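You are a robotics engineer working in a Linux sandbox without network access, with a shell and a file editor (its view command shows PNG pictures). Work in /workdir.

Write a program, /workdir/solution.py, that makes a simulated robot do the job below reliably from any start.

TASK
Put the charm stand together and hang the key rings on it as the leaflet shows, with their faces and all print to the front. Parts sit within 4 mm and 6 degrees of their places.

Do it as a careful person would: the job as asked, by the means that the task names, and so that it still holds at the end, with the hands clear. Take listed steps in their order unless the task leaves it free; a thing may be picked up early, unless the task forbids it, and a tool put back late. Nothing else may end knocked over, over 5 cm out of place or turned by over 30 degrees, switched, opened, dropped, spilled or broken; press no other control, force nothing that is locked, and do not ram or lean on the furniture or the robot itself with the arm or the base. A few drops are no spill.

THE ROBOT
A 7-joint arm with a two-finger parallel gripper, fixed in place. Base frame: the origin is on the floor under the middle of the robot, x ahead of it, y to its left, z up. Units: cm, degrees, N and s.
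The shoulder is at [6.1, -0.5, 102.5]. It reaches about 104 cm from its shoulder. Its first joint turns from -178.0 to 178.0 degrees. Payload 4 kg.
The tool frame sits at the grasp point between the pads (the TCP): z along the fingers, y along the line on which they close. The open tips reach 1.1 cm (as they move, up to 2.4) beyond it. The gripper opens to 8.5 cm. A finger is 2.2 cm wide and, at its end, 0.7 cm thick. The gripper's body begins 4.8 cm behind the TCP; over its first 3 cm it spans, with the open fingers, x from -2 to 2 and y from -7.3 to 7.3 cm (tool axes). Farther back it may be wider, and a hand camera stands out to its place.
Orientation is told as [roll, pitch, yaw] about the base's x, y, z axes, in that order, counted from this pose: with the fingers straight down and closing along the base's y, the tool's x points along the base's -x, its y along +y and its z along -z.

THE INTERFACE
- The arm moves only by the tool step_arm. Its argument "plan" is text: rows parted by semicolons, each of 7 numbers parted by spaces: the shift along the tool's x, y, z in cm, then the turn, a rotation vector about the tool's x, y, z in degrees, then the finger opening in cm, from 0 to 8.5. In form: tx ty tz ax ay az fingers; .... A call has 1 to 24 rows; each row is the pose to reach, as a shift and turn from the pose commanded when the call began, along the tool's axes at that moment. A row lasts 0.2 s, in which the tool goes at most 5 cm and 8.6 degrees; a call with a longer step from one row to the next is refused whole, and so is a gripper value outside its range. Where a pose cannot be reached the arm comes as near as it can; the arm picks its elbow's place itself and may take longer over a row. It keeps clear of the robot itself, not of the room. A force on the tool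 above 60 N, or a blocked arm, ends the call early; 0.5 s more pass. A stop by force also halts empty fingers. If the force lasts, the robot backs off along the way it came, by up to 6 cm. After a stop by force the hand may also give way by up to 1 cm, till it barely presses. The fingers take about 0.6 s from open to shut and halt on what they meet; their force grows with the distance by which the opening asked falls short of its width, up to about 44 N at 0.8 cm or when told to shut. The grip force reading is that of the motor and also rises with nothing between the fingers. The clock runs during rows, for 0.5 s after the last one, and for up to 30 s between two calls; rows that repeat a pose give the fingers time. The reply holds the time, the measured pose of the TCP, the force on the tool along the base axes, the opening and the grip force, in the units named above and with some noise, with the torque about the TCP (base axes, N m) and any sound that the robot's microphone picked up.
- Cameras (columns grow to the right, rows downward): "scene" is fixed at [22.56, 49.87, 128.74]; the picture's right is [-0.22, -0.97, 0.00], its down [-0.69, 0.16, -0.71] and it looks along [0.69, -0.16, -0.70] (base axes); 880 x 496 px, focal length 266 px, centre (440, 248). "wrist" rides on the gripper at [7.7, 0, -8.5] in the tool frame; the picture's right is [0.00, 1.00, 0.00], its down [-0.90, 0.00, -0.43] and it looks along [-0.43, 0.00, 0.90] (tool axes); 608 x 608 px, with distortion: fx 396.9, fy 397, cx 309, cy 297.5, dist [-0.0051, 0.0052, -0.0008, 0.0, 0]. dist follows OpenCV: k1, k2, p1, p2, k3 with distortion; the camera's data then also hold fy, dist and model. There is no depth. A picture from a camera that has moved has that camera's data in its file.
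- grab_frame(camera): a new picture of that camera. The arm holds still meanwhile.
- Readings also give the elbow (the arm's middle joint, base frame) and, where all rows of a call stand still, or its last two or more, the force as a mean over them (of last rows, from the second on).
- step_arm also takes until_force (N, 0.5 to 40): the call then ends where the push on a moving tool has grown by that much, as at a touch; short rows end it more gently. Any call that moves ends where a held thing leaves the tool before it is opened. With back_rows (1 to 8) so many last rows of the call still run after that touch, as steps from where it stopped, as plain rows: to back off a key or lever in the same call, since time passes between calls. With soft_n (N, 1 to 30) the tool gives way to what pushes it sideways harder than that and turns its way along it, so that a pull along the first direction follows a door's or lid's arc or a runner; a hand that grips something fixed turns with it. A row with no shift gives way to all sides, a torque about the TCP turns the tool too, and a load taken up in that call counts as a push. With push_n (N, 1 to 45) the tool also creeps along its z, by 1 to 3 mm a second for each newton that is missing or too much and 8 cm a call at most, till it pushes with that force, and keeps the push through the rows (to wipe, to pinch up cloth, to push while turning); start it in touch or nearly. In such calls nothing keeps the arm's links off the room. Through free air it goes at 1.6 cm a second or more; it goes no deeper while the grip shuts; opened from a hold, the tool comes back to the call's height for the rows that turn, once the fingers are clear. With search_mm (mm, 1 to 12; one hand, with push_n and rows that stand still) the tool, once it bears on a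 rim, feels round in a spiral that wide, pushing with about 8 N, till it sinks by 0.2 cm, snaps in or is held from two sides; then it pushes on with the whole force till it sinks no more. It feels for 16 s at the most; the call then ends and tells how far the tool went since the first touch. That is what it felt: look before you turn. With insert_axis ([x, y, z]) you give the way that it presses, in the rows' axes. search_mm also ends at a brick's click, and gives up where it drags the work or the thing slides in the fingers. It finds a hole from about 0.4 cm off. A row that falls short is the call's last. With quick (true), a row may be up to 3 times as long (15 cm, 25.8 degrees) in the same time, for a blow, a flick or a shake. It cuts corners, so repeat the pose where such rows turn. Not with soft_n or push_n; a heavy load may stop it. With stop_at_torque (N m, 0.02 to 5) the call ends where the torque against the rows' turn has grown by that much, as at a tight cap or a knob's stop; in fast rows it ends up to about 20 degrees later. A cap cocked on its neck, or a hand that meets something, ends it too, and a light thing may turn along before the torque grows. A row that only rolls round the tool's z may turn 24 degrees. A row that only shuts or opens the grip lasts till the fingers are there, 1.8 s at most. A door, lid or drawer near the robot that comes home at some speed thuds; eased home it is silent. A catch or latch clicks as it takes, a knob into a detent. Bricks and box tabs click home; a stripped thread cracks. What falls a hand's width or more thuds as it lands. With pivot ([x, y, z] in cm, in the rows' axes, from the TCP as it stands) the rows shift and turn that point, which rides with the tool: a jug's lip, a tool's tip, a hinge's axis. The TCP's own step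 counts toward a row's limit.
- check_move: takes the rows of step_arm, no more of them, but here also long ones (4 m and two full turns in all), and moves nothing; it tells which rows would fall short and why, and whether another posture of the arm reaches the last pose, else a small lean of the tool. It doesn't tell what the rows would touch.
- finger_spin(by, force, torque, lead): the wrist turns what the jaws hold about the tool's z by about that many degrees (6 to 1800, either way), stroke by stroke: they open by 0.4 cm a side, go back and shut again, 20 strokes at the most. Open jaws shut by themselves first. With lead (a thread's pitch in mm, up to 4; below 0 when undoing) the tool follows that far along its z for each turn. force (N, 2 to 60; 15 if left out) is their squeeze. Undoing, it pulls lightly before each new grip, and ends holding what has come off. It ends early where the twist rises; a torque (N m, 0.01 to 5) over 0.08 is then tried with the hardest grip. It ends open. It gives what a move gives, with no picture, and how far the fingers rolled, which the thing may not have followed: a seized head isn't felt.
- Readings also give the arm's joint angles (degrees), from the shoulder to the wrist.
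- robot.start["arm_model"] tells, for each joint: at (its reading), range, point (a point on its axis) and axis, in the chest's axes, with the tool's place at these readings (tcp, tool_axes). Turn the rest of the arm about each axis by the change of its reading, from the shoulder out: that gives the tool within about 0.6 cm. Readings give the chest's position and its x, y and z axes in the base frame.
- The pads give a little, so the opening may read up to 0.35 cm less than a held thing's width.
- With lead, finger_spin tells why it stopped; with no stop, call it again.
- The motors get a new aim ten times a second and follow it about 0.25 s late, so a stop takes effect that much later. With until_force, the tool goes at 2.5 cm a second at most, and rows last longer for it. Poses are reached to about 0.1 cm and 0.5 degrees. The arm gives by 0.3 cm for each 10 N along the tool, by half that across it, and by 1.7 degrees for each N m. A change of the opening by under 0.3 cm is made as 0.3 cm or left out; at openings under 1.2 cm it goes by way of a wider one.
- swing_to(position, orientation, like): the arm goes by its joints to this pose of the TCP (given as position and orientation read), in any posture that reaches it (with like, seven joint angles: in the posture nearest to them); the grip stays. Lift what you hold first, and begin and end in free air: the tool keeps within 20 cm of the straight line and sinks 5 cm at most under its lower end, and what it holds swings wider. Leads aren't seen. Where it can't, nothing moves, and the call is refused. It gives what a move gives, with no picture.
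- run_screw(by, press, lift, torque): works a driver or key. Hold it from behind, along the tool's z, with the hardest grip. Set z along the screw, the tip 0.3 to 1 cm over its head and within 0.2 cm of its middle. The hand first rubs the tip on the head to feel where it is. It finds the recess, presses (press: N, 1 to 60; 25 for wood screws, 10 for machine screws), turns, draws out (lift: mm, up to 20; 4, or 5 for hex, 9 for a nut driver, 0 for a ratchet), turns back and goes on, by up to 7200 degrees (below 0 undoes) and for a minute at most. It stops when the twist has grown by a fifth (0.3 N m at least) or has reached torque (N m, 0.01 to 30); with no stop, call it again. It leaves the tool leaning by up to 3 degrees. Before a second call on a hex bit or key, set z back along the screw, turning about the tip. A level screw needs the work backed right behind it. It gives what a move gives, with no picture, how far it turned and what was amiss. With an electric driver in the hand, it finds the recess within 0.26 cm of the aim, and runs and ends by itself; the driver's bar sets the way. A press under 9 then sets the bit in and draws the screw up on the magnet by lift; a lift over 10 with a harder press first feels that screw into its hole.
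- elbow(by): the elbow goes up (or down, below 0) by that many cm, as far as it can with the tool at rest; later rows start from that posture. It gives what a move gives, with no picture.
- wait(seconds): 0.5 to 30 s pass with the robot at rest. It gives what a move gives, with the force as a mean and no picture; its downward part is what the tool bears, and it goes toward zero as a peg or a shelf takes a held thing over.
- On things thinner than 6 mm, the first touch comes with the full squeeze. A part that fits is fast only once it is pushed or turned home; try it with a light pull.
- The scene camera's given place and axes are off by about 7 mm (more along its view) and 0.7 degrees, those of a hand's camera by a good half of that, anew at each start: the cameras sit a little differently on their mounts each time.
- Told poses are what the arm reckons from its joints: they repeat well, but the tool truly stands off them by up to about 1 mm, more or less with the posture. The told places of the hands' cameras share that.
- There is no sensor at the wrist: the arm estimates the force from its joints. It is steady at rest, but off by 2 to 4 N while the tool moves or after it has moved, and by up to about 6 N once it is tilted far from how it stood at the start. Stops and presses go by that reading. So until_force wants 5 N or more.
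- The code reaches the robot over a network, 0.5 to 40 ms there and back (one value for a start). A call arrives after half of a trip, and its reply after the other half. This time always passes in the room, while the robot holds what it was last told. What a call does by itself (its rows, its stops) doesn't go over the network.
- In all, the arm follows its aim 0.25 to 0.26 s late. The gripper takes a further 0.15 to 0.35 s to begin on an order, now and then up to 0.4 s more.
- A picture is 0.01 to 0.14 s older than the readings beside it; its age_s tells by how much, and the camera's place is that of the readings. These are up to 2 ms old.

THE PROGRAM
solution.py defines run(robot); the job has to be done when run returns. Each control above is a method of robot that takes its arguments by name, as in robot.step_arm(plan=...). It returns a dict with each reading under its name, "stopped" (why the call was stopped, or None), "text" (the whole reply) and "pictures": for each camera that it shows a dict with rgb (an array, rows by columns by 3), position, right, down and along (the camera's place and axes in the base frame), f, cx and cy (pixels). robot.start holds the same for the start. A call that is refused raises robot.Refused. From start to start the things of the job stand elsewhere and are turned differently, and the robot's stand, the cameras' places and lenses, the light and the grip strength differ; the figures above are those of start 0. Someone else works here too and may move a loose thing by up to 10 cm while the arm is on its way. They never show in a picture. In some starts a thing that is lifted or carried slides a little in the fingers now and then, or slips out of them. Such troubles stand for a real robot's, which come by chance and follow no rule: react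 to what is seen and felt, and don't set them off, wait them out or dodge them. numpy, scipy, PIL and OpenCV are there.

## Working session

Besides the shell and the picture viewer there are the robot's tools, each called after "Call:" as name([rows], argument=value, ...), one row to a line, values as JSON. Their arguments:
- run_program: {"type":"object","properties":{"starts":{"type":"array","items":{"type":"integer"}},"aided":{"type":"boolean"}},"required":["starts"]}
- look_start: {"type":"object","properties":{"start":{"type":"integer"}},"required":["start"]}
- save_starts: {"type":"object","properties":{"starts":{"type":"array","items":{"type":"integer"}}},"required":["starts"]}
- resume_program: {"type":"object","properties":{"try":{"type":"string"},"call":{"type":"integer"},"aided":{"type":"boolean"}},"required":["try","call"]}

Start 0 reads:
time: 0.0
position: [52.49, -14.01, 100.32]
orientation: [0.1, -0.1, 0.0]
ft_force: [0.0, 0.0, 0.0]
ft_torque: [0.0, 0.0, 0.0]
width: 8.53
grasp_force: 0.0
joint angles: [8.7, 29.4, 41.8, 81.8, -19.8, 76.3, -145.9]
elbow: [26.91, 2.5, 138.89]
chest position: [0.01, -0.01, 102.45]
chest axes: [[1.0, 0.0002, 0.0], [-0.0002, 1.0, 0.0], [0.0, 0.0, 1.0]]
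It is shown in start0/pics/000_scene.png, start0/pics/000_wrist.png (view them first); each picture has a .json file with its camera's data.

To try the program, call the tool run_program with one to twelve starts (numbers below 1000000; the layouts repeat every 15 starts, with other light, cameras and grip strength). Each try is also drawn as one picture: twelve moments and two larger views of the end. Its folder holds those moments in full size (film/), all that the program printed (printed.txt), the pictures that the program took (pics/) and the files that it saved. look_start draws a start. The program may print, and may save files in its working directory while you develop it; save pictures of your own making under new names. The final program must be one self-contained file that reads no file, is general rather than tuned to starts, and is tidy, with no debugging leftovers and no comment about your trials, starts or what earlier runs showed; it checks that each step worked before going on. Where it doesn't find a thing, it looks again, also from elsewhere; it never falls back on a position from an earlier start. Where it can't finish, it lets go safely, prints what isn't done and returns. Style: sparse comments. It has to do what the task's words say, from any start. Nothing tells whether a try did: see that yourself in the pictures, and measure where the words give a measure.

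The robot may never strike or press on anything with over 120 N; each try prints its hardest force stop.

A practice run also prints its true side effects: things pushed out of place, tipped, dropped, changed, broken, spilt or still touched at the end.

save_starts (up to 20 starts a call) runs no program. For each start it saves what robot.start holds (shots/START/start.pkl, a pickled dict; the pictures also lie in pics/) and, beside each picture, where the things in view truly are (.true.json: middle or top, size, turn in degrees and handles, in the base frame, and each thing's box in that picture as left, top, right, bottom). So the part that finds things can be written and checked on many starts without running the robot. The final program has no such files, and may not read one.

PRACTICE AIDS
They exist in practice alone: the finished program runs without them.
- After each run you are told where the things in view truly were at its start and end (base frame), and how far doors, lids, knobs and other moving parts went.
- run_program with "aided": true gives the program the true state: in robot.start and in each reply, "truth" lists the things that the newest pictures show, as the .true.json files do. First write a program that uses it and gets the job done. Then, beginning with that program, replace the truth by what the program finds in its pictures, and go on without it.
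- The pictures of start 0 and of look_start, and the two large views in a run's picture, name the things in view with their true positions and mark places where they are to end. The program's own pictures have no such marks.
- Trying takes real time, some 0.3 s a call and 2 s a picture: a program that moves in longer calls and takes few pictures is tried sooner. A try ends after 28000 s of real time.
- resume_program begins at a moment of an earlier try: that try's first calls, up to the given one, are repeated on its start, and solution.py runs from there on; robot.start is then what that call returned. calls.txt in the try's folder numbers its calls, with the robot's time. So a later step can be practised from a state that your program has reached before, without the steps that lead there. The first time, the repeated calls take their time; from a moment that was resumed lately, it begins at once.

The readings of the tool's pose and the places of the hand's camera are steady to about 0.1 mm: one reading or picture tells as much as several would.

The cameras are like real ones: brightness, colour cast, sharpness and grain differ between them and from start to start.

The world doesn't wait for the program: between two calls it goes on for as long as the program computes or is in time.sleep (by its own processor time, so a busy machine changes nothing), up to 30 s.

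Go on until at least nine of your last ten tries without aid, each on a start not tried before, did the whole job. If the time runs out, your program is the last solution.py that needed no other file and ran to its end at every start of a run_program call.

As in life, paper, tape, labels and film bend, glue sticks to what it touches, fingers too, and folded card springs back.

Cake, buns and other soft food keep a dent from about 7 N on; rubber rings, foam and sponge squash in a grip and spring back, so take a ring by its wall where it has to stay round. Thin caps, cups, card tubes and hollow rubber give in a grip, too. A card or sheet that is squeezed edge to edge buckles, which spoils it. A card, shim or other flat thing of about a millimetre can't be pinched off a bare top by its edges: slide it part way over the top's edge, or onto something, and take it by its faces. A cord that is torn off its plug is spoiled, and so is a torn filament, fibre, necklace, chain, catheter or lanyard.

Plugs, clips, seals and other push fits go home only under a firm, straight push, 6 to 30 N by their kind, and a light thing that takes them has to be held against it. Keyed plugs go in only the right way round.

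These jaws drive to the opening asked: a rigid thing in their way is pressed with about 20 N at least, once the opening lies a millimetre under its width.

```bash
cd /workdir; ls -laR . | head -50; cat start0/pics/*.json; nproc; python3 -c "import cv2, scipy, numpy; print(cv2.__version__, scipy.__version__, numpy.__version__)"
```

```text
.:
total 16
drwxr-xr-x  4 agent agent 4096 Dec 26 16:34 .
drwxr-xr-x 22 root  root  4096 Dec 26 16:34 ..
drwxr-xr-x  2 agent agent 4096 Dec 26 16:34 pics
drwxr-xr-x  3 agent agent 4096 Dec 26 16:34 start0

./pics:
total 8
drwxr-xr-x 2 agent agent 4096 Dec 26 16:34 .
drwxr-xr-x 4 agent agent 4096 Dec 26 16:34 ..

./start0:
total 12
drwxr-xr-x 3 agent agent 4096 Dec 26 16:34 .
drwxr-xr-x 4 agent agent 4096 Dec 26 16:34 ..
drwxr-xr-x 2 agent agent 4096 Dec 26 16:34 pics

./start0/pics:
total 1012
drwxr-xr-x 2 agent agent   4096 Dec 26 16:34 .
drwxr-xr-x 3 agent agent   4096 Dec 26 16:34 ..
-rw-r--r-- 1 agent agent    194 Jan  1  1970 000_scene.json
-rw-r--r-- 1 agent agent 561905 Jan  1  1970 000_scene.png
-rw-r--r-- 1 agent agent    269 Jan  1  1970 000_wrist.json
-rw-r--r-- 1 agent agent 453089 Jan  1  1970 000_wrist.png
{"position": [22.56, 49.87, 128.74], "right": [-0.2243, -0.9745, 0.0], "down": [-0.687, 0.1581, -0.7092], "along": [0.6912, -0.159, -0.705], "f": 265.9, "cx": 440.0, "cy": 248.0, "age_s": 0.023}{"position": [44.78, -13.97, 108.77], "right": [-0.0015, 1.0, 0.0004], "down": [0.9027, 0.0012, 0.4304], "along": [0.4304, 0.001, -0.9027], "f": 396.9, "cx": 309.0, "cy": 297.5, "fy": 397.0, "dist": [-0.0051, 0.0052, -0.0008, 0.0, 0], "model": "radial", "age_s": 0.038}2
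4.12.0 1.16.1 2.3.5
```

View /workdir/start0/pics/000_scene.png

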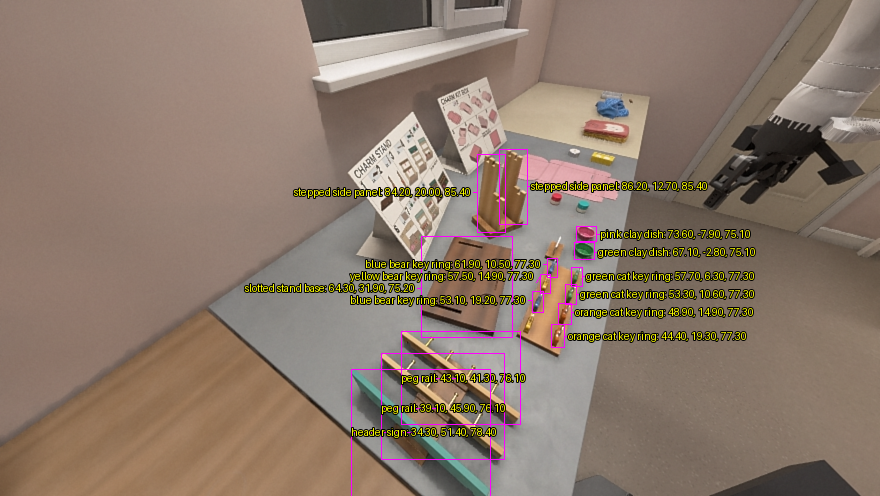

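View /workdir/start0/pics/000_wrist.png

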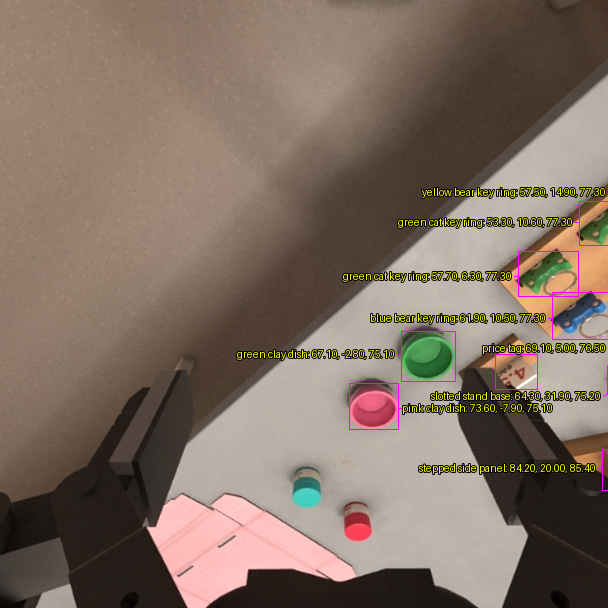

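Call:
save_starts(starts=[0,1,2,3,4,5,6,7,8,9,10,11,12,13,14])

```text
shots/0: start.pkl, pics/000_scene.true.json, pics/000_wrist.true.json
shots/1: start.pkl, pics/000_scene.true.json, pics/000_wrist.true.json
shots/2: start.pkl, pics/000_scene.true.json, pics/000_wrist.true.json
shots/3: start.pkl, pics/000_scene.true.json, pics/000_wrist.true.json
shots/4: start.pkl, pics/000_scene.true.json, pics/000_wrist.true.json
shots/5: start.pkl, pics/000_scene.true.json, pics/000_wrist.true.json
shots/6: start.pkl, pics/000_scene.true.json, pics/000_wrist.true.json
shots/7: start.pkl, pics/000_scene.true.json, pics/000_wrist.true.json
shots/8: start.pkl, pics/000_scene.true.json, pics/000_wrist.true.json
shots/9: start.pkl, pics/000_scene.true.json, pics/000_wrist.true.json
shots/10: start.pkl, pics/000_scene.true.json, pics/000_wrist.true.json
shots/11: start.pkl, pics/000_scene.true.json, pics/000_wrist.true.json
shots/12: start.pkl, pics/000_scene.true.json, pics/000_wrist.true.json
shots/13: start.pkl, pics/000_scene.true.json, pics/000_wrist.true.json
shots/14: start.pkl, pics/000_scene.true.json, pics/000_wrist.true.json
```

```bash
cd /workdir; ls -R shots/0; cat shots/0/pics/000_scene.true.json; echo; cat shots/0/pics/000_wrist.true.json; python3 -c "
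import pickle
s=pickle.load(open('shots/0/start.pkl','rb'))
for k,v in s.items():
    if k=='pictures':
        for c,p in v.items(): print(c,{a:(b if a!='rgb' else b.shape) for a,b in p.items()})
    else: print(k,v)
"
```

```text
shots/0:
pics
start.pkl

shots/0/pics:
000_scene.json
000_scene.png
000_scene.true.json
000_wrist.json
000_wrist.png
000_wrist.true.json
{"time_s": 0.0, "things": [{"name": "slotted stand base", "centre": [64.3, 31.9, 75.2], "size": [27.0, 17.0, 2.4], "yaw": -32.0, "tilt": 0, "foot_top_z": [74.0, 76.4], "box": [421, 236, 512, 337]}, {"name": "stepped side panel", "centre": [84.2, 20.0, 85.4], "size": [0.9, 10.4, 21.9], "yaw": -74.0, "tilt": 0, "foot_top_z": [74.5, 96.4], "box": [477, 154, 505, 232]}, {"name": "stepped side panel", "centre": [86.2, 12.7, 85.4], "size": [0.9, 10.4, 21.9], "yaw": -74.0, "tilt": 0, "foot_top_z": [74.5, 96.4], "box": [499, 149, 527, 224]}, {"name": "peg rail", "centre": [43.1, 41.3, 76.1], "size": [26.0, 3.6, 3.2], "yaw": 41.0, "tilt": 0, "foot_top_z": [74.5, 77.7], "box": [401, 331, 520, 424]}, {"name": "peg rail", "centre": [39.1, 45.9, 76.1], "size": [26.0, 3.6, 3.2], "yaw": 41.0, "tilt": 0, "foot_top_z": [74.5, 77.7], "box": [381, 353, 504, 459]}, {"name": "header sign", "centre": [34.3, 51.4, 78.4], "size": [26.0, 0.9, 7.8], "yaw": 41.0, "tilt": 0, "foot_top_z": [74.5, 82.3], "box": [351, 369, 490, 496]}, {"name": "price tag", "centre": [69.1, 5.0, 76.5], "size": [5.0, 0.3, 4.2], "yaw": -45.0, "tilt": 0, "foot_top_z": [74.4, 78.6]}, {"name": "pink clay dish", "centre": [73.6, -7.9, 75.1], "size": [5.2, 5.1, 2.2], "yaw": -110.0, "tilt": 0, "foot_top_z": [74.0, 76.2], "box": [576, 226, 596, 241]}, {"name": "green clay dish", "centre": [67.1, -2.8, 75.1], "size": [5.2, 5.1, 2.2], "yaw": 66.0, "tilt": 0, "foot_top_z":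 [74.0, 76.2], "box": [574, 242, 594, 259]}, {"name": "orange cat key ring", "centre": [44.4, 19.3, 77.3], "size": [3.9, 0.8, 5.8], "yaw": -44.0, "tilt": 0, "foot_top_z": [74.4, 80.2], "box": [551, 324, 564, 347]}, {"name": "green cat key ring", "centre": [57.7, 6.3, 77.3], "size": [3.9, 0.8, 5.8], "yaw": -44.0, "tilt": 0, "foot_top_z": [74.4, 80.2], "box": [571, 267, 582, 286]}, {"name": "orange cat key ring", "centre": [48.9, 14.9, 77.3], "size": [3.9, 0.8, 5.8], "yaw": -44.0, "tilt": 0, "foot_top_z": [74.4, 80.2], "box": [558, 303, 571, 324]}, {"name": "green cat key ring", "centre": [53.3, 10.6, 77.3], "size": [3.9, 0.8, 5.8], "yaw": -44.0, "tilt": 0, "foot_top_z": [74.4, 80.2], "box": [565, 284, 576, 304]}, {"name": "blue bear key ring", "centre": [53.1, 19.2, 77.3], "size": [4.0, 0.8, 5.8], "yaw": -44.0, "tilt": 0, "foot_top_z": [74.4, 80.2], "box": [532, 291, 543, 312]}, {"name": "yellow bear key ring", "centre": [57.5, 14.9, 77.3], "size": [4.0, 0.8, 5.8], "yaw": -44.0, "tilt": 0, "foot_top_z": [74.4, 80.2], "box": [540, 274, 550, 293]}, {"name": "blue bear key ring", "centre": [61.9, 10.5, 77.3], "size": [4.0, 0.8, 5.8], "yaw": -44.0, "tilt": 0, "foot_top_z": [74.4, 80.2], "box": [547, 258, 557, 277]}]}
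{"time_s": 0.0, "things": [{"name": "slotted stand base", "centre": [64.3, 31.9, 75.2], "size": [27.0, 17.0, 2.4], "yaw": -32.0, "tilt": 0, "foot_top_z": [74.0, 76.4], "box": [607, 365, 622, 394]}, {"name": "stepped side panel", "centre": [84.2, 20.0, 85.4], "size": [0.9, 10.4, 21.9], "yaw": -74.0, "tilt": 0, "foot_top_z": [74.5, 96.4], "box": [602, 449, 622, 490]}, {"name": "stepped side panel", "centre": [86.2, 12.7, 85.4], "size": [0.9, 10.4, 21.9], "yaw": -74.0, "tilt": 0, "foot_top_z": [74.5, 96.4]}, {"name": "peg rail", "centre": [43.1, 41.3, 76.1], "size": [26.0, 3.6, 3.2], "yaw": 41.0, "tilt": 0, "foot_top_z": [74.5, 77.7]}, {"name": "peg rail", "centre": [39.1, 45.9, 76.1], "size": [26.0, 3.6, 3.2], "yaw": 41.0, "tilt": 0, "foot_top_z": [74.5, 77.7]}, {"name": "header sign", "centre": [34.3, 51.4, 78.4], "size": [26.0, 0.9, 7.8], "yaw": 41.0, "tilt": 0, "foot_top_z": [74.5, 82.3]}, {"name": "price tag", "centre": [69.1, 5.0, 76.5], "size": [5.0, 0.3, 4.2], "yaw": -45.0, "tilt": 0, "foot_top_z": [74.4, 78.6], "box": [495, 354, 537, 389]}, {"name": "pink clay dish", "centre": [73.6, -7.9, 75.1], "size": [5.2, 5.1, 2.2], "yaw": -110.0, "tilt": 0, "foot_top_z": [74.0, 76.2], "box": [349, 383, 398, 429]}, {"name": "green clay dish", "centre": [67.1, -2.8, 75.1], "size": [5.2, 5.1, 2.2], "yaw": 66.0, "tilt": 0, "foot_top_z": [74.0, 76.2], "box": [401, 331, 455, 381]}, {"name": "orange cat key ring", "centre": [44.4, 19.3, 77.3], "size": [3.9, 0.8, 5.8], "yaw": -44.0, "tilt": 0, "foot_top_z": [74.4, 80.2]}, {"name": "green cat key ring", "centre": [57.7, 6.3, 77.3], "size": [3.9, 0.8, 5.8], "yaw": -44.0, "tilt": 0, "foot_top_z": [74.4, 80.2], "box": [518, 251, 578, 296]}, {"name": "orange cat key ring", "centre": [48.9, 14.9, 77.3], "size": [3.9, 0.8, 5.8], "yaw": -44.0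, "tilt": 0, "foot_top_z": [74.4, 80.2]}, {"name": "green cat key ring", "centre": [53.3, 10.6, 77.3], "size": [3.9, 0.8, 5.8], "yaw": -44.0, "tilt": 0, "foot_top_z": [74.4, 80.2], "box": [579, 201, 622, 245]}, {"name": "blue bear key ring", "centre": [53.1, 19.2, 77.3], "size": [4.0, 0.8, 5.8], "yaw": -44.0, "tilt": 0, "foot_top_z": [74.4, 80.2]}, {"name": "yellow bear key ring", "centre": [57.5, 14.9, 77.3], "size": [4.0, 0.8, 5.8], "yaw": -44.0, "tilt": 0, "foot_top_z": [74.4, 80.2], "box": [612, 268, 622, 284]}, {"name": "blue bear key ring", "centre": [61.9, 10.5, 77.3], "size": [4.0, 0.8, 5.8], "yaw": -44.0, "tilt": 0, "foot_top_z": [74.4, 80.2], "box": [552, 292, 614, 339]}]}stopped None
text time: 0.0
position: [52.49, -14.01, 100.32]
orientation: [0.1, -0.1, 0.0]
ft_force: [0.0, 0.0, 0.0]
ft_torque: [0.0, 0.0, 0.0]
width: 8.53
grasp_force: 0.0
joint angles: [8.7, 29.4, 41.8, 81.8, -19.8, 76.3, -145.9]
elbow: [26.91, 2.5, 138.89]
chest position: [0.01, -0.01, 102.45]
chest axes: [[1.0, 0.0002, 0.0], [-0.0002, 1.0, 0.0], [0.0, 0.0, 1.0]]
time 0.0
position [52.49, -14.01, 100.32]
orientation [0.1, -0.1, 0.0]
ft_force [0.0, 0.0, 0.0]
ft_torque [0.0, 0.0, 0.0]
width 8.53
grasp_force 0.0
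joint angles [8.7, 29.4, 41.8, 81.8, -19.8, 76.3, -145.9]
elbow [26.91, 2.5, 138.89]
chest position [0.01, -0.01, 102.45]
chest axes [[1.0, 0.0002, 0.0], [-0.0002, 1.0, 0.0], [0.0, 0.0, 1.0]]
scene {'position': array([ 22.56,  49.87, 128.74]), 'right': array([-0.2243, -0.9745,  0.    ]), 'down': array([-0.687 ,  0.1581, -0.7092]), 'along': array([ 0.6912, -0.159 , -0.705 ]), 'f': 265.9, 'cx': 440.0, 'cy': 248.0, 'age_s': 0.023, 'rgb': (496, 880, 3)}
wrist {'position': array([ 44.78, -13.97, 108.77]), 'right': array([-1.5e-03,  1.0e+00,  4.0e-04]), 'down': array([0.9027, 0.0012, 0.4304]), 'along': array([ 0.4304,  0.001 , -0.9027]), 'f': 396.9, 'cx': 309.0, 'cy': 297.5, 'fy': 397.0, 'dist': array([-0.0051,  0.0052, -0.0008,  0.    ,  0.    ]), 'model': 'radial', 'age_s': 0.038, 'rgb': (608, 608, 3)}
arm_model {'at': [8.75, 29.36, 41.83, 81.8, -19.77, 76.26, -145.89], 'range': [[-175.0, 175.0], [-126.0, 126.0], [-175.0, 175.0], [2.0, 145.0], [-175.0, 175.0], [-117.0, 117.0], [-175.0, 175.0]], 'point': [[6.0, 0.0, -12.84], [6.08, -0.53, 0.0], [16.37, 0.41, 18.34], [26.86, 2.5, 36.46], [43.93, -8.31, 31.31], [52.46, -14.06, 28.8], [52.49, -14.03, 12.05]], 'axis': [[0.0, 0.0, 1.0], [-0.1521, 0.9884, 0.0], [-0.4845, -0.0746, -0.8716], [0.4612, 0.8249, -0.327], [-0.8048, 0.544, 0.2372], [0.5604, 0.8282, 0.0017], [-0.0012, -0.0012, 1.0]], 'slides': [False, False, False, False, False, False, False], 'tcp': [52.51, -14.01, -2.15], 'tool_axes': [[-1.0, -0.0005, -0.0012], [-0.0005, 1.0, 0.0012], [0.0012, 0.0012, -1.0]]}
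```

```bash
cd /workdir; python3 -c "
import pickle, json, numpy as np
from PIL import Image
ims=[]
for i in range(15):
    s=pickle.load(open(f'shots/{i}/start.pkl','rb'))
    print(i,s['position'],s['orientation'],s['chest position'],s['scene']['position'],s['scene']['along'],s['scene']['f'],s['scene']['rgb'].shape,s['wrist']['f'], s['joint angles'])
    T={}
    for c in ['scene','wrist']:
        for t in json.load(open(f'shots/{i}/pics/000_{c}.true.json'))['things']:
            T[(t['name'],tuple(t['centre']))]=t
    for k,t in T.items(): print('    ',t['name'],t['centre'],t['size'],t['yaw'],t['foot_top_z'])
    ims.append(s['scene']['rgb'])
for j in range(4):
    g=ims[4*j:4*j+4]
    while len(g)<4: g.append(g[0]*0)
    Image.fromarray(np.vstack([np.hstack(g[:2]),np.hstack(g[2:])])).save(f'pics/sc{j}.png')
"
```

```text
Traceback (most recent call last):
  File "<string>", line 7, in <module>
    print(i,s['position'],s['orientation'],s['chest position'],s['scene']['position'],s['scene']['along'],s['scene']['f'],s['scene']['rgb'].shape,s['wrist']['f'], s['joint angles'])
                                                               ~^^^^^^^^^
KeyError: 'scene'
```

```bash
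cd /workdir; python3 -c "
import pickle, json, numpy as np
from PIL import Image
ims=[]
for i in range(15):
    s=pickle.load(open(f'shots/{i}/start.pkl','rb'))
    P=s['pictures']
    print(i,s['position'],s['orientation'],s['chest position'],P['scene']['position'],P['scene']['along'],P['scene']['f'],P['scene']['rgb'].shape,P['wrist']['f'], s['joint angles'])
    T={}
    for c in ['scene','wrist']:
        for t in json.load(open(f'shots/{i}/pics/000_{c}.true.json'))['things']:
            T[(t['name'],tuple(t['centre']))]=t
    for k,t in T.items(): print('    ',t['name'],t['centre'],t['size'] if i<3 or 'base' in t['name'] else '',t['yaw'])
    ims.append(P['scene']['rgb'])
for j in range(4):
    g=ims[4*j:4*j+4]
    while len(g)<4: g.append(g[0]*0)
    Image.fromarray(np.vstack([np.hstack(g[:2]),np.hstack(g[2:])])).save(f'pics/sc{j}.png')
"
```

```text
0 [52.49, -14.01, 100.32] [0.1, -0.1, 0.0] [0.01, -0.01, 102.45] [ 22.56  49.87 128.74] [ 0.6912 -0.159  -0.705 ] 265.9 (496, 880, 3) 396.9 [8.7, 29.4, 41.8, 81.8, -19.8, 76.3, -145.9]
     slotted stand base [64.3, 31.9, 75.2] [27.0, 17.0, 2.4] -32.0
     stepped side panel [84.2, 20.0, 85.4] [0.9, 10.4, 21.9] -74.0
     stepped side panel [86.2, 12.7, 85.4] [0.9, 10.4, 21.9] -74.0
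     peg rail [43.1, 41.3, 76.1] [26.0, 3.6, 3.2] 41.0
     peg rail [39.1, 45.9, 76.1] [26.0, 3.6, 3.2] 41.0
     header sign [34.3, 51.4, 78.4] [26.0, 0.9, 7.8] 41.0
     price tag [69.1, 5.0, 76.5] [5.0, 0.3, 4.2] -45.0
     pink clay dish [73.6, -7.9, 75.1] [5.2, 5.1, 2.2] -110.0
     green clay dish [67.1, -2.8, 75.1] [5.2, 5.1, 2.2] 66.0
     orange cat key ring [44.4, 19.3, 77.3] [3.9, 0.8, 5.8] -44.0
     green cat key ring [57.7, 6.3, 77.3] [3.9, 0.8, 5.8] -44.0
     orange cat key ring [48.9, 14.9, 77.3] [3.9, 0.8, 5.8] -44.0
     green cat key ring [53.3, 10.6, 77.3] [3.9, 0.8, 5.8] -44.0
     blue bear key ring [53.1, 19.2, 77.3] [4.0, 0.8, 5.8] -44.0
     yellow bear key ring [57.5, 14.9, 77.3] [4.0, 0.8, 5.8] -44.0
     blue bear key ring [61.9, 10.5, 77.3] [4.0, 0.8, 5.8] -44.0
1 [33.32, 31.7, 107.09] [0.0, 0.0, 0.0] [0.0, -0.0, 102.49] [ 39.76 -49.33 144.93] [-0.2931  0.8275 -0.4789] 314.4 (496, 880, 3) 396.9 [48.7, 14.9, -0.5, 84.5, 0.1, 80.6, 130.9]
     slotted stand base [62.4, 38.4, 75.2] [27.0, 17.0, 2.4] 62.0
     stepped side panel [73.6, 18.0, 85.4] [0.9, 10.4, 21.9] -39.0
     stepped side panel [79.6, 13.3, 85.4] [0.9, 10.4, 21.9] -39.0
     peg rail [32.8, 38.3, 76.1] [26.0, 3.6, 3.2] 50.0
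     peg rail [28.2, 42.1, 76.1] [26.0, 3.6, 3.2] 50.0
     header sign [22.6, 46.8, 78.4] [26.0, 0.9, 7.8] 50.0
     price tag [57.2, 9.4, 76.5] [5.0, 0.3, 4.2] -31.0
     pink clay dish [73.6, 0.7, 75.1] [5.2, 5.1, 2.2] -130.0
     green clay dish [51.5, -0.5, 75.1] [5.2, 5.1, 2.2] 35.0
     orange cat key ring [32.0, 21.8, 77.3] [3.9, 0.8, 5.8] -27.0
     green cat key ring [48.5, 13.3, 77.3] [3.9, 0.8, 5.8] -27.0
     orange cat key ring [37.5, 19.0, 77.3] [3.9, 0.8, 5.8] -27.0
     green cat key ring [43.0, 16.1, 77.3] [3.9, 0.8, 5.8] -27.0
     blue bear key ring [40.3, 24.3, 77.3] [4.0, 0.8, 5.8] -27.0
     yellow bear key ring [45.8, 21.4, 77.3] [4.0, 0.8, 5.8] -27.0
     blue bear key ring [51.3, 18.6, 77.3] [4.0, 0.8, 5.8] -27.0
2 [46.87, 27.48, 104.28] [0.0, 0.0, 0.0] [0.01, 0.02, 102.48] [ 39.85 -64.23 145.1 ] [-0.1886  0.948  -0.2564] 279.6 (496, 880, 3) 396.9 [23.4, 26.9, -17.2, 73.3, 7.8, 80.9, 139.9]
     slotted stand base [66.0, 36.2, 75.2] [27.0, 17.0, 2.4] -162.0
     stepped side panel [73.7, 17.1, 85.4] [0.9, 10.4, 21.9] -44.0
     stepped side panel [79.1, 11.8, 85.4] [0.9, 10.4, 21.9] -44.0
     peg rail [45.9, 48.0, 76.1] [26.0, 3.6, 3.2] 42.0
     peg rail [41.9, 52.5, 76.1] [26.0, 3.6, 3.2] 42.0
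     header sign [37.0, 58.0, 78.4] [26.0, 0.9, 7.8] 42.0
     price tag [60.1, 1.7, 76.5] [5.0, 0.3, 4.2] -59.0
     pink clay dish [92.6, 8.0, 75.1] [5.2, 5.1, 2.2] 76.0
     green clay dish [81.3, -1.3, 75.1] [5.2, 5.1, 2.2] -35.0
     orange cat key ring [37.6, 19.2, 77.3] [3.9, 0.8, 5.8] -30.0
     green cat key ring [53.8, 10.1, 77.3] [3.9, 0.8, 5.8] -30.0
     orange cat key ring [43.0, 16.2, 77.3] [3.9, 0.8, 5.8] -30.0
     green cat key ring [48.4, 13.1, 77.3] [3.9, 0.8, 5.8] -30.0
     blue bear key ring [46.0, 21.4, 77.3] [4.0, 0.8, 5.8] -30.0
     yellow bear key ring [51.4, 18.3, 77.3] [4.0, 0.8, 5.8] -30.0
     blue bear key ring [56.8, 15.3, 77.3] [4.0, 0.8, 5.8] -30.0
3 [44.19, -12.78, 108.33] [0.0, 0.0, 0.0] [-0.01, 0.0, 102.5] [ 22.14 -64.22 129.12] [ 0.171   0.9552 -0.2415] 387.8 (496, 880, 3) 396.9 [0.1, 12.7, 24.2, 86.0, -5.2, 82.4, -155.7]
     slotted stand base [56.7, 32.2, 75.2] [27.0, 17.0, 2.4] 162.0
     stepped side panel [76.2, 17.2, 85.4]  -43.0
     stepped side panel [81.7, 12.0, 85.4]  -43.0
     peg rail [35.5, 42.3, 76.1]  41.0
     peg rail [31.5, 46.8, 76.1]  41.0
     header sign [26.7, 52.3, 78.4]  41.0
     price tag [68.2, 2.9, 76.5]  -17.0
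     pink clay dish [58.6, -5.3, 75.1]  91.0
     green clay dish [76.1, -4.4, 75.1]  163.0
     orange cat key ring [37.2, 18.7, 77.3]  -55.0
     green cat key ring [47.8, 3.4, 77.3]  -55.0
     orange cat key ring [40.7, 13.6, 77.3]  -55.0
     green cat key ring [44.2, 8.5, 77.3]  -55.0
     blue bear key ring [45.7, 17.0, 77.3]  -55.0
     yellow bear key ring [49.2, 11.9, 77.3]  -55.0
     blue bear key ring [52.7, 6.8, 77.3]  -55.0
4 [46.86, -27.48, 106.84] [0.0, 0.0, 0.0] [0.01, -0.02, 102.47] [ 22.69  64.78 128.94] [ 0.8447 -0.2695 -0.4624] 265.9 (496, 880, 3) 396.9 [-16.1, 26.5, 30.6, 70.6, -13.2, 86.3, -135.2]
     slotted stand base [66.1, 30.3, 75.2] [27.0, 17.0, 2.4] 40.0
     stepped side panel [81.0, 14.9, 85.4]  -17.0
     stepped side panel [88.2, 12.7, 85.4]  -17.0
     peg rail [42.5, 33.9, 76.1]  48.0
     peg rail [38.0, 37.9, 76.1]  48.0
     header sign [32.5, 42.8, 78.4]  48.0
     price tag [75.6, -2.4, 76.5]  -77.0
     pink clay dish [67.7, 6.2, 75.1]  -79.0
     green clay dish [79.6, -16.0, 75.1]  131.0
     orange cat key ring [42.6, 11.9, 77.3]  -47.0
     green cat key ring [55.4, -1.6, 77.3]  -47.0
     orange cat key ring [46.9, 7.4, 77.3]  -47.0
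     green cat key ring [51.1, 2.9, 77.3]  -47.0
     blue bear key ring [51.2, 11.5, 77.3]  -47.0
     yellow bear key ring [55.5, 7.0, 77.3]  -47.0
     blue bear key ring [59.7, 2.5, 77.3]  -47.0
5 [50.39, 20.32, 98.87] [0.0, 0.0, 0.0] [-0.0, -0.01, 102.47] [ 40.2  -49.6  144.63] [ 0.2419  0.4934 -0.8355] 321.1 (496, 880, 3) 396.9 [1.3, 32.2, -38.8, 80.9, 20.4, 74.0, 138.6]
     slotted stand base [63.7, 38.6, 75.2] [27.0, 17.0, 2.4] -28.0
     stepped side panel [82.3, 22.7, 85.4]  -20.0
     stepped side panel [89.4, 20.2, 85.4]  -20.0
     peg rail [40.5, 43.8, 76.1]  49.0
     peg rail [36.0, 47.8, 76.1]  49.0
     header sign [30.5, 52.6, 78.4]  49.0
     price tag [70.6, 15.5, 76.5]  -58.0
     pink clay dish [63.3, 11.8, 75.1]  -65.0
     green clay dish [74.7, -6.3, 75.1]  152.0
     orange cat key ring [38.2, 30.1, 77.3]  -49.0
     green cat key ring [50.4, 16.1, 77.3]  -49.0
     orange cat key ring [42.2, 25.4, 77.3]  -49.0
     green cat key ring [46.3, 20.7, 77.3]  -49.0
     blue bear key ring [46.8, 29.4, 77.3]  -49.0
     yellow bear key ring [50.8, 24.7, 77.3]  -49.0
     blue bear key ring [54.9, 20.0, 77.3]  -49.0
6 [48.31, 24.85, 103.33] [0.0, 0.0, 0.0] [0.0, 0.0, 102.47] [ 40.09  64.5  128.68] [ 0.1144 -0.6194 -0.7767] 355.9 (496, 880, 3) 396.9 [16.2, 27.7, -23.2, 74.9, 10.7, 79.5, 141.0]
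     slotted stand base [70.3, 33.5, 75.2] [27.0, 17.0, 2.4] 53.0
     stepped side panel [83.2, 15.2, 85.4]  -57.0
     stepped side panel [87.4, 8.8, 85.4]  -57.0
     peg rail [41.4, 36.5, 76.1]  31.0
     peg rail [38.3, 41.7, 76.1]  31.0
     header sign [34.6, 48.0, 78.4]  31.0
     price tag [72.2, 9.2, 76.5]  -22.0
     pink clay dish [78.0, -12.5, 75.1]  -81.0
     green clay dish [69.6, -4.1, 75.1]  40.0
     orange cat key ring [44.2, 25.3, 77.3]  -61.0
     green cat key ring [53.2, 9.0, 77.3]  -61.0
     orange cat key ring [47.2, 19.8, 77.3]  -61.0
     green cat key ring [50.2, 14.4, 77.3]  -61.0
     blue bear key ring [52.4, 22.7, 77.3]  -61.0
     yellow bear key ring [55.4, 17.3, 77.3]  -61.0
     blue bear key ring [58.4, 11.9, 77.3]  -61.0
7 [53.86, 5.25, 100.42] [0.0, 0.1, -0.1] [0.01, 0.01, 102.47] [  5.45  49.59 128.77] [ 0.5531 -0.4974 -0.6684] 371.7 (496, 880, 3) 396.9 [-24.8, 35.5, -54.7, 80.0, 28.8, 79.1, 149.8]
     slotted stand base [68.8, 32.1, 75.2] [27.0, 17.0, 2.4] -49.0
     stepped side panel [82.6, 15.4, 85.4]  -41.0
     stepped side panel [88.3, 10.4, 85.4]  -41.0
     peg rail [40.6, 40.1, 76.1]  46.0
     peg rail [36.3, 44.3, 76.1]  46.0
     header sign [31.1, 49.4, 78.4]  46.0
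     price tag [75.0, 3.8, 76.5]  -37.0
     pink clay dish [83.5, -1.2, 75.1]  68.0
     green clay dish [63.6, -0.9, 75.1]  -90.0
     orange cat key ring [43.6, 25.4, 77.3]  -55.0
     green cat key ring [54.2, 10.1, 77.3]  -55.0
     orange cat key ring [47.1, 20.3, 77.3]  -55.0
     green cat key ring [50.6, 15.2, 77.3]  -55.0
     blue bear key ring [52.0, 23.7, 77.3]  -55.0
     yellow bear key ring [55.6, 18.6, 77.3]  -55.0
     blue bear key ring [59.1, 13.5, 77.3]  -55.0
8 [49.36, 17.56, 98.61] [0.0, 0.0, 0.0] [0.01, -0.02, 102.5] [  5.57  64.8  144.77] [ 0.7012 -0.2433 -0.6702] 404.9 (496, 880, 3) 396.9 [-3.4, 30.0, -40.2, 85.4, 19.9, 71.9, 140.7]
     slotted stand base [65.7, 33.0, 75.2] [27.0, 17.0, 2.4] -44.0
     stepped side panel [76.6, 17.6, 85.4]  -39.0
     stepped side panel [82.4, 12.8, 85.4]  -39.0
     peg rail [52.6, 49.8, 76.1]  47.0
     peg rail [48.2, 53.9, 76.1]  47.0
     header sign [42.8, 58.9, 78.4]  47.0
     price tag [72.3, 6.3, 76.5]  -12.0
     pink clay dish [67.7, -5.0, 75.1]  126.0
     green clay dish [101.3, 13.1, 75.1]  -131.0
     orange cat key ring [43.4, 20.7, 77.3]  -35.0
     green cat key ring [58.5, 9.9, 77.3]  -35.0
     orange cat key ring [48.4, 17.1, 77.3]  -35.0
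     green cat key ring [53.5, 13.5, 77.3]  -35.0
     blue bear key ring [51.9, 22.0, 77.3]  -35.0
     yellow bear key ring [56.9, 18.4, 77.3]  -35.0
     blue bear key ring [62.0, 14.8, 77.3]  -35.0
9 [45.74, 4.76, 104.59] [0.0, 0.0, 0.0] [-0.01, -0.0, 102.48] [  5.46  49.68 128.72] [ 0.5615 -0.3888 -0.7304] 304.5 (496, 880, 3) 396.9 [-36.8, 24.4, -63.8, 90.0, 22.1, 79.5, 151.0]
     slotted stand base [56.2, 38.9, 75.2] [27.0, 17.0, 2.4] -3.0
     stepped side panel [75.0, 25.1, 85.4]  -48.0
     stepped side panel [80.1, 19.4, 85.4]  -48.0
     peg rail [33.8, 46.8, 76.1]  44.0
     peg rail [29.6, 51.2, 76.1]  44.0
     header sign [24.6, 56.5, 78.4]  44.0
     price tag [61.6, 8.7, 76.5]  -23.0
     pink clay dish [70.5, -6.5, 75.1]  152.0
     green clay dish [82.9, 8.2, 75.1]  -160.0
     orange cat key ring [26.8, 26.3, 77.3]  -48.0
     green cat key ring [39.2, 12.5, 77.3]  -48.0
     orange cat key ring [30.9, 21.7, 77.3]  -48.0
     green cat key ring [35.1, 17.1, 77.3]  -48.0
     blue bear key ring [35.4, 25.7, 77.3]  -48.0
     yellow bear key ring [39.5, 21.1, 77.3]  -48.0
     blue bear key ring [43.7, 16.5, 77.3]  -48.0
10 [35.34, 29.36, 100.1] [-0.1, 0.0, 0.0] [0.01, 0.01, 102.47] [ 40.04  49.88 144.51] [ 0.0542 -0.1533 -0.9867] 300.0 (496, 880, 3) 396.9 [42.6, 17.1, -2.9, 94.6, 1.0, 68.3, 134.2]
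     slotted stand base [66.3, 41.8, 75.2] [27.0, 17.0, 2.4] 166.0
     stepped side panel [82.4, 21.9, 85.4]  -77.0
     stepped side panel [84.1, 14.5, 85.4]  -77.0
     peg rail [44.3, 49.8, 76.1]  43.0
     peg rail [40.3, 54.2, 76.1]  43.0
     header sign [35.3, 59.5, 78.4]  43.0
     price tag [73.0, 7.7, 76.5]  -62.0
     pink clay dish [67.0, 0.7, 75.1]  -153.0
     green clay dish [76.8, -6.2, 75.1]  99.0
     orange cat key ring [44.2, 24.4, 77.3]  -47.0
     green cat key ring [56.9, 10.8, 77.3]  -47.0
     orange cat key ring [48.4, 19.9, 77.3]  -47.0
     green cat key ring [52.7, 15.3, 77.3]  -47.0
     blue bear key ring [52.8, 24.0, 77.3]  -47.0
     yellow bear key ring [57.0, 19.4, 77.3]  -47.0
     blue bear key ring [61.3, 14.9, 77.3]  -47.0
11 [44.97, 9.54, 108.18] [0.0, 0.0, 0.0] [0.02, 0.03, 102.48] [ 22.14  49.64 144.59] [ 0.1687 -0.4294 -0.8872] 311.1 (496, 880, 3) 396.9 [-31.0, 24.5, -67.6, 84.3, 22.6, 86.2, 143.7]
     slotted stand base [62.3, 33.5, 75.2] [27.0, 17.0, 2.4] 133.0
     stepped side panel [86.0, 31.3, 85.4]  -48.0
     stepped side panel [91.0, 25.6, 85.4]  -48.0
     peg rail [39.9, 43.3, 76.1]  21.0
     peg rail [37.7, 48.8, 76.1]  21.0
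     header sign [35.0, 55.7, 78.4]  21.0
     price tag [78.1, 19.9, 76.5]  -70.0
     pink clay dish [72.9, 8.9, 75.1]  -91.0
     green clay dish [74.6, -7.4, 75.1]  -120.0
     orange cat key ring [45.0, 24.1, 77.3]  -53.0
     green cat key ring [56.2, 9.3, 77.3]  -53.0
     orange cat key ring [48.7, 19.2, 77.3]  -53.0
     green cat key ring [52.5, 14.2, 77.3]  -53.0
     blue bear key ring [53.5, 22.8, 77.3]  -53.0
     yellow bear key ring [57.3, 17.8, 77.3]  -53.0
     blue bear key ring [61.0, 12.9, 77.3]  -53.0
12 [52.96, -12.19, 101.35] [0.0, 0.0, 0.0] [0.01, -0.01, 102.47] [ 22.47  49.78 128.69] [ 0.5848 -0.2684 -0.7655] 329.3 (496, 880, 3) 396.9 [11.8, 29.2, 43.5, 80.6, -20.0, 78.1, -147.9]
     slotted stand base [65.3, 41.8, 75.2] [27.0, 17.0, 2.4] -49.0
     stepped side panel [74.8, 20.4, 85.4]  -26.0
     stepped side panel [81.6, 17.0, 85.4]  -26.0
     peg rail [46.2, 48.1, 76.1]  48.0
     peg rail [41.7, 52.2, 76.1]  48.0
     header sign [36.3, 57.1, 78.4]  48.0
     price tag [69.3, 9.0, 76.5]  -6.0
     pink clay dish [76.3, -2.1, 75.1]  -163.0
     green clay dish [53.7, 29.6, 75.1]  95.0
     orange cat key ring [34.2, 24.1, 77.3]  -37.0
     green cat key ring [49.1, 12.9, 77.3]  -37.0
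     orange cat key ring [39.2, 20.3, 77.3]  -37.0
     green cat key ring [44.1, 16.6, 77.3]  -37.0
     blue bear key ring [42.8, 25.1, 77.3]  -37.0
     yellow bear key ring [47.7, 21.4, 77.3]  -37.0
     blue bear key ring [52.7, 17.7, 77.3]  -37.0
13 [50.43, -20.13, 100.77] [0.0, 0.1, 0.0] [0.01, -0.01, 102.48] [ 22.28 -64.49 128.75] [ 0.3438  0.6253 -0.7006] 341.1 (496, 880, 3) 396.9 [0.1, 29.2, 40.3, 80.7, -18.9, 77.0, -139.2]
     slotted stand base [71.5, 28.0, 75.2] [27.0, 17.0, 2.4] -127.0
     stepped side panel [75.6, 6.4, 85.4]  -42.0
     stepped side panel [81.2, 1.3, 85.4]  -42.0
     peg rail [48.4, 34.0, 76.1]  51.0
     peg rail [43.8, 37.8, 76.1]  51.0
     header sign [38.1, 42.4, 78.4]  51.0
     price tag [70.0, -8.8, 76.5]  -51.0
     pink clay dish [73.8, -18.7, 75.1]  -19.0
     green clay dish [89.3, -4.4, 75.1]  52.0
     orange cat key ring [41.0, 12.5, 77.3]  -43.0
     green cat key ring [54.6, -0.2, 77.3]  -43.0
     orange cat key ring [45.6, 8.2, 77.3]  -43.0
     green cat key ring [50.1, 4.0, 77.3]  -43.0
     blue bear key ring [49.7, 12.6, 77.3]  -43.0
     yellow bear key ring [54.2, 8.4, 77.3]  -43.0
     blue bear key ring [58.7, 4.1, 77.3]  -43.0
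14 [16.77, 42.81, 107.61] [0.1, 0.1, 0.0] [-0.0, 0.01, 102.48] [ 22.59 -64.63 144.88] [ 0.7162  0.446  -0.5368] 265.9 (496, 880, 3) 396.9 [76.5, 17.9, 1.3, 79.3, -0.5, 82.7, 104.7]
     slotted stand base [61.3, 37.9, 75.2] [27.0, 17.0, 2.4] 60.0
     stepped side panel [76.7, 20.1, 85.4]  -49.0
     stepped side panel [81.7, 14.4, 85.4]  -49.0
     peg rail [34.8, 38.4, 76.1]  32.0
     peg rail [31.6, 43.5, 76.1]  32.0
     header sign [27.8, 49.8, 78.4]  32.0
     price tag [65.7, 7.5, 76.5]  -20.0
     pink clay dish [82.1, 3.6, 75.1]  70.0
     green clay dish [68.1, -8.3, 75.1]  -157.0
     orange cat key ring [39.8, 20.5, 77.3]  -42.0
     green cat key ring [53.6, 8.0, 77.3]  -42.0
     orange cat key ring [44.4, 16.3, 77.3]  -42.0
     green cat key ring [49.0, 12.2, 77.3]  -42.0
     blue bear key ring [48.4, 20.8, 77.3]  -42.0
     yellow bear key ring [53.0, 16.6, 77.3]  -42.0
     blue bear key ring [57.6, 12.4, 77.3]  -42.0
```

View /workdir/pics/sc0.png

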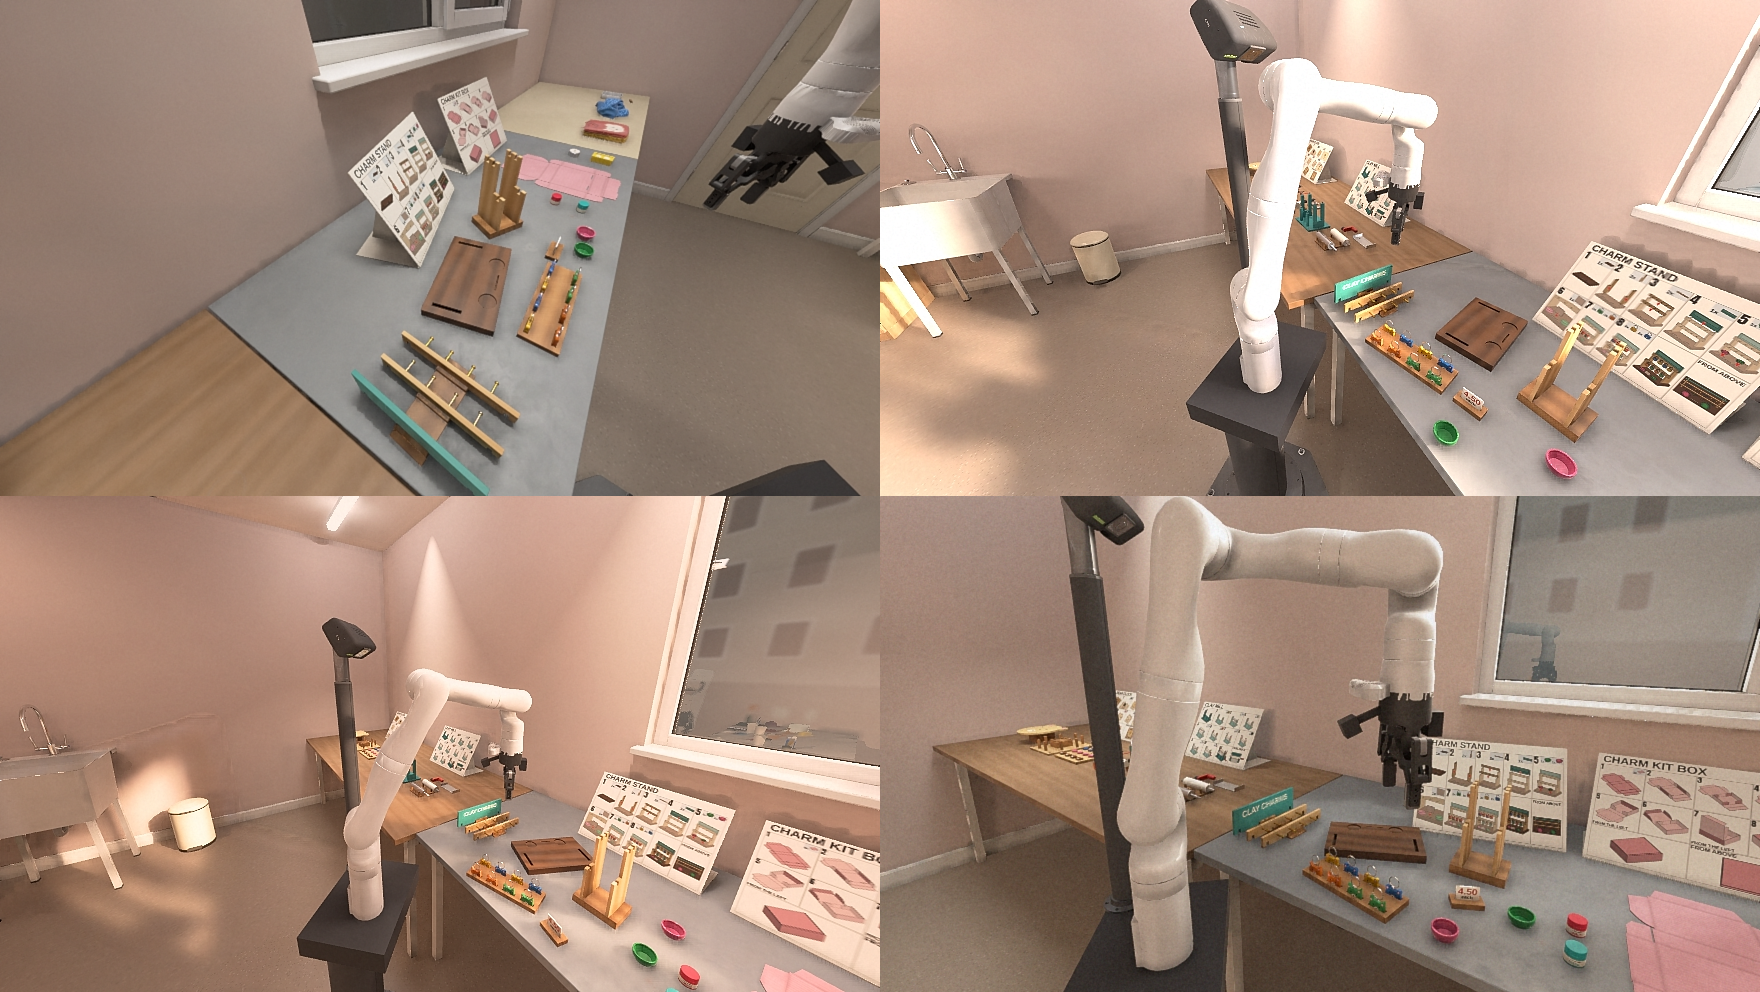

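View /workdir/pics/sc1.png

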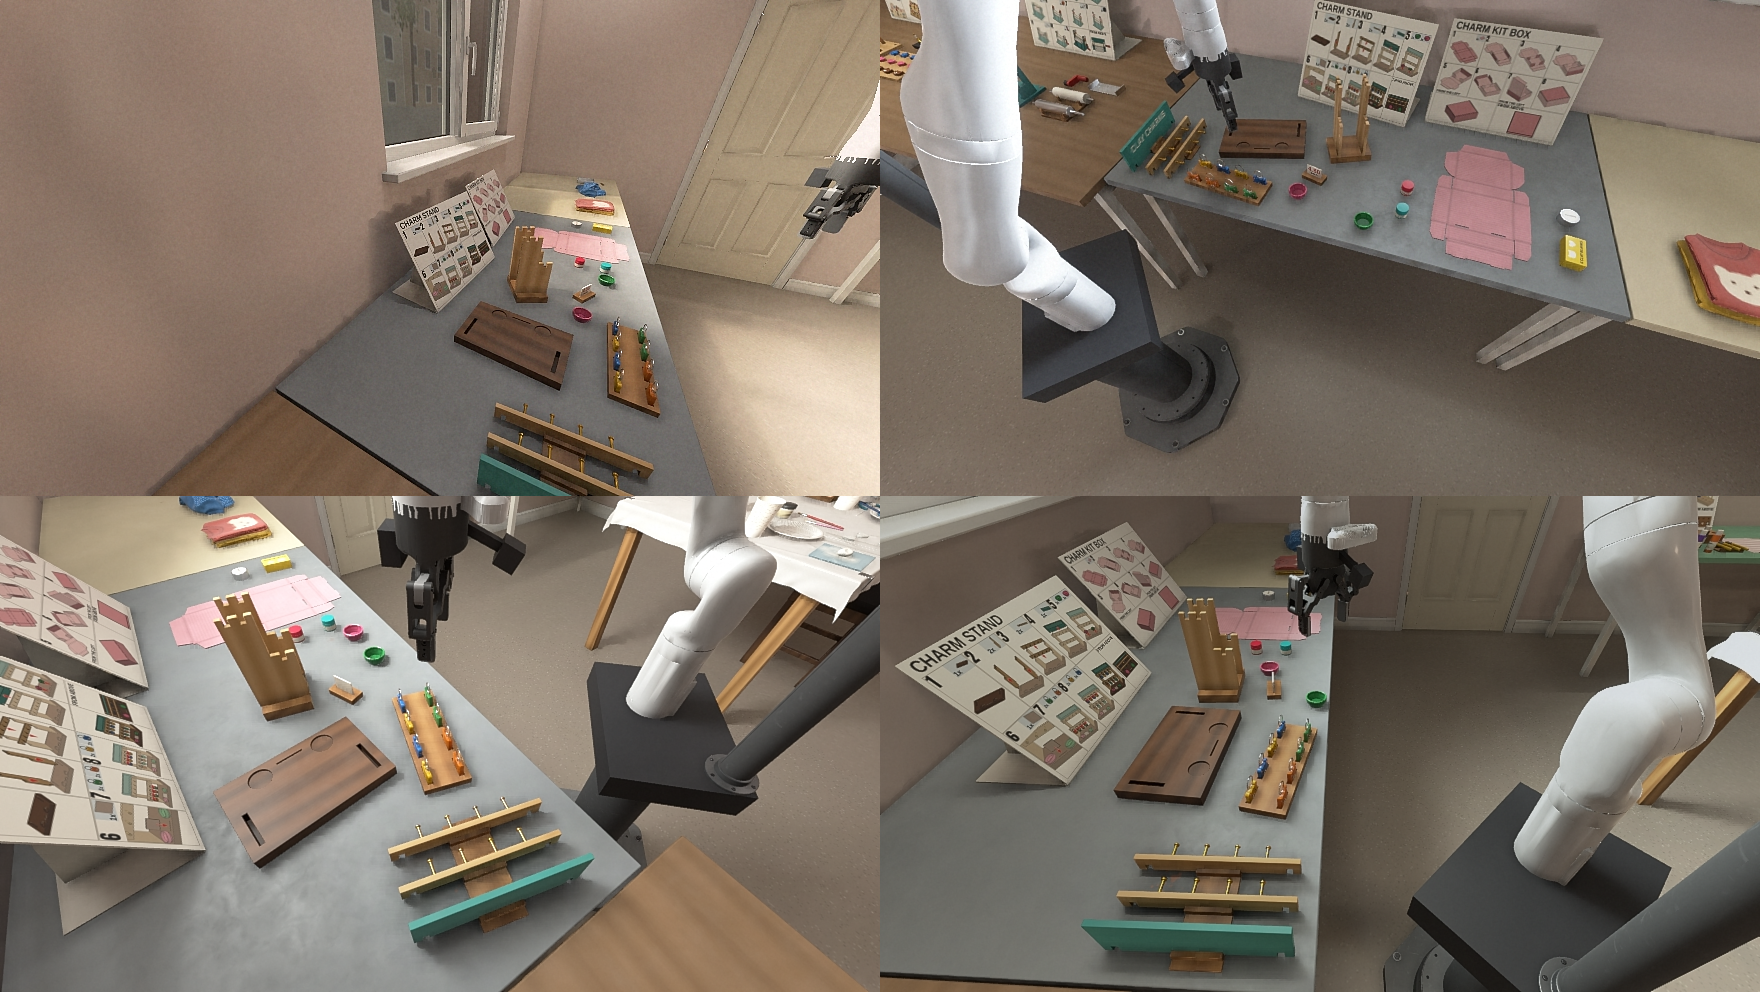

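```bash
cd /workdir; mkdir -p dev; cat > dev/lib0.py <<'EOF'
import numpy as np, pickle, time
from scipy.spatial.transform import Rotation as Rot
R0 = np.diag([-1., 1., -1.])
def rot_of(o): return Rot.from_euler('xyz', o, degrees=True).as_matrix() @ R0
def rpy_of(R): return Rot.from_matrix(R @ R0.T).as_euler('xyz', degrees=True)
def Rz(a): return Rot.from_euler('z', a, degrees=True).as_matrix()
CAM_P = np.array([7.7, 0, -8.5])
CAM_R = np.array([[0,1,0],[-.9027,0,-.4304],[-.4304,0,.9027]]).T
def look_pose(eye, target, heading=None):
    eye=np.array(eye,float); a=np.array(target,float)-eye; a/=np.linalg.norm(a)
    h=a.copy() if heading is None else np.array([np.cos(np.radians(heading)),np.sin(np.radians(heading)),0])
    r=np.cross([0,0,1],h); r-=a*(r@a); r/=np.linalg.norm(r)
    d=np.cross(a,r)
    R=np.array([r,d,a]).T@CAM_R.T
    return eye-R@CAM_P, R
class Arm:
    def __init__(s, robot):
        s.r=robot; s.last=robot.start
        s.p=np.array(s.last['position'],float); s.R=rot_of(s.last['orientation']); s.w=8.5
        s.n=0
    def go(s,p,R=None,w=None,step=4.5,ang=8.0,hold=0,**kw):
        R=s.R if R is None else R; p=np.array(p,float); w=s.w if w is None else w
        while True:
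            d=s.R.T@(p-s.p); rv=Rot.from_matrix(s.R.T@R).as_rotvec(degrees=True)
            n=max(1,int(np.ceil(max(np.linalg.norm(d)/step,np.linalg.norm(rv)/ang))))
            m=min(n,24-hold)
            rows=[[*(d*i/n),*(rv*i/n),w] for i in range(1,m+1)]
            rows+=[rows[-1]]*hold
            s.last=s.r.step_arm(plan='; '.join(' '.join('%.3f'%v for v in r) for r in rows),**kw)
            s.p=s.p+s.R@(d*m/n); s.R=s.R@Rot.from_rotvec(rv*m/n,degrees=True).as_matrix(); s.w=w
            if s.last['stopped']:
                print('STOP',s.last['stopped'])
                s.p=np.array(s.last['position'],float); s.R=rot_of(s.last['orientation']); break
            if m==n: break
        return s.last
    def snap(s,name,cam='wrist'):
        r=s.r.grab_frame(camera=cam)
        pickle.dump(r,open(name+'.pkl','wb'))
        return r
EOF
python3 - <<'EOF'
import pickle, numpy as np
s=pickle.load(open('/workdir/shots/0/start.pkl','rb'))
c=s['pictures']['scene']
def bp(u,v,z):
    d=c['along']+c['right']*(u-c['cx'])/c['f']+c['down']*(v-c['cy'])/c['f']
    return c['position']+d*(z-c['position'][2])/d[2]
print(bp(422,265,74),bp(454,188,74),bp(210,308,74), bp(575,495,74),bp(640,155,74))
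EOF
```

```text
[70.88881888 43.82043625 74.        ] [106.37317207  25.16193     74.        ] [68.76755066 95.40733333 74.        ] [20.11768466 29.5239537  74.        ] [113.93505808 -63.60773887  74.        ]
```

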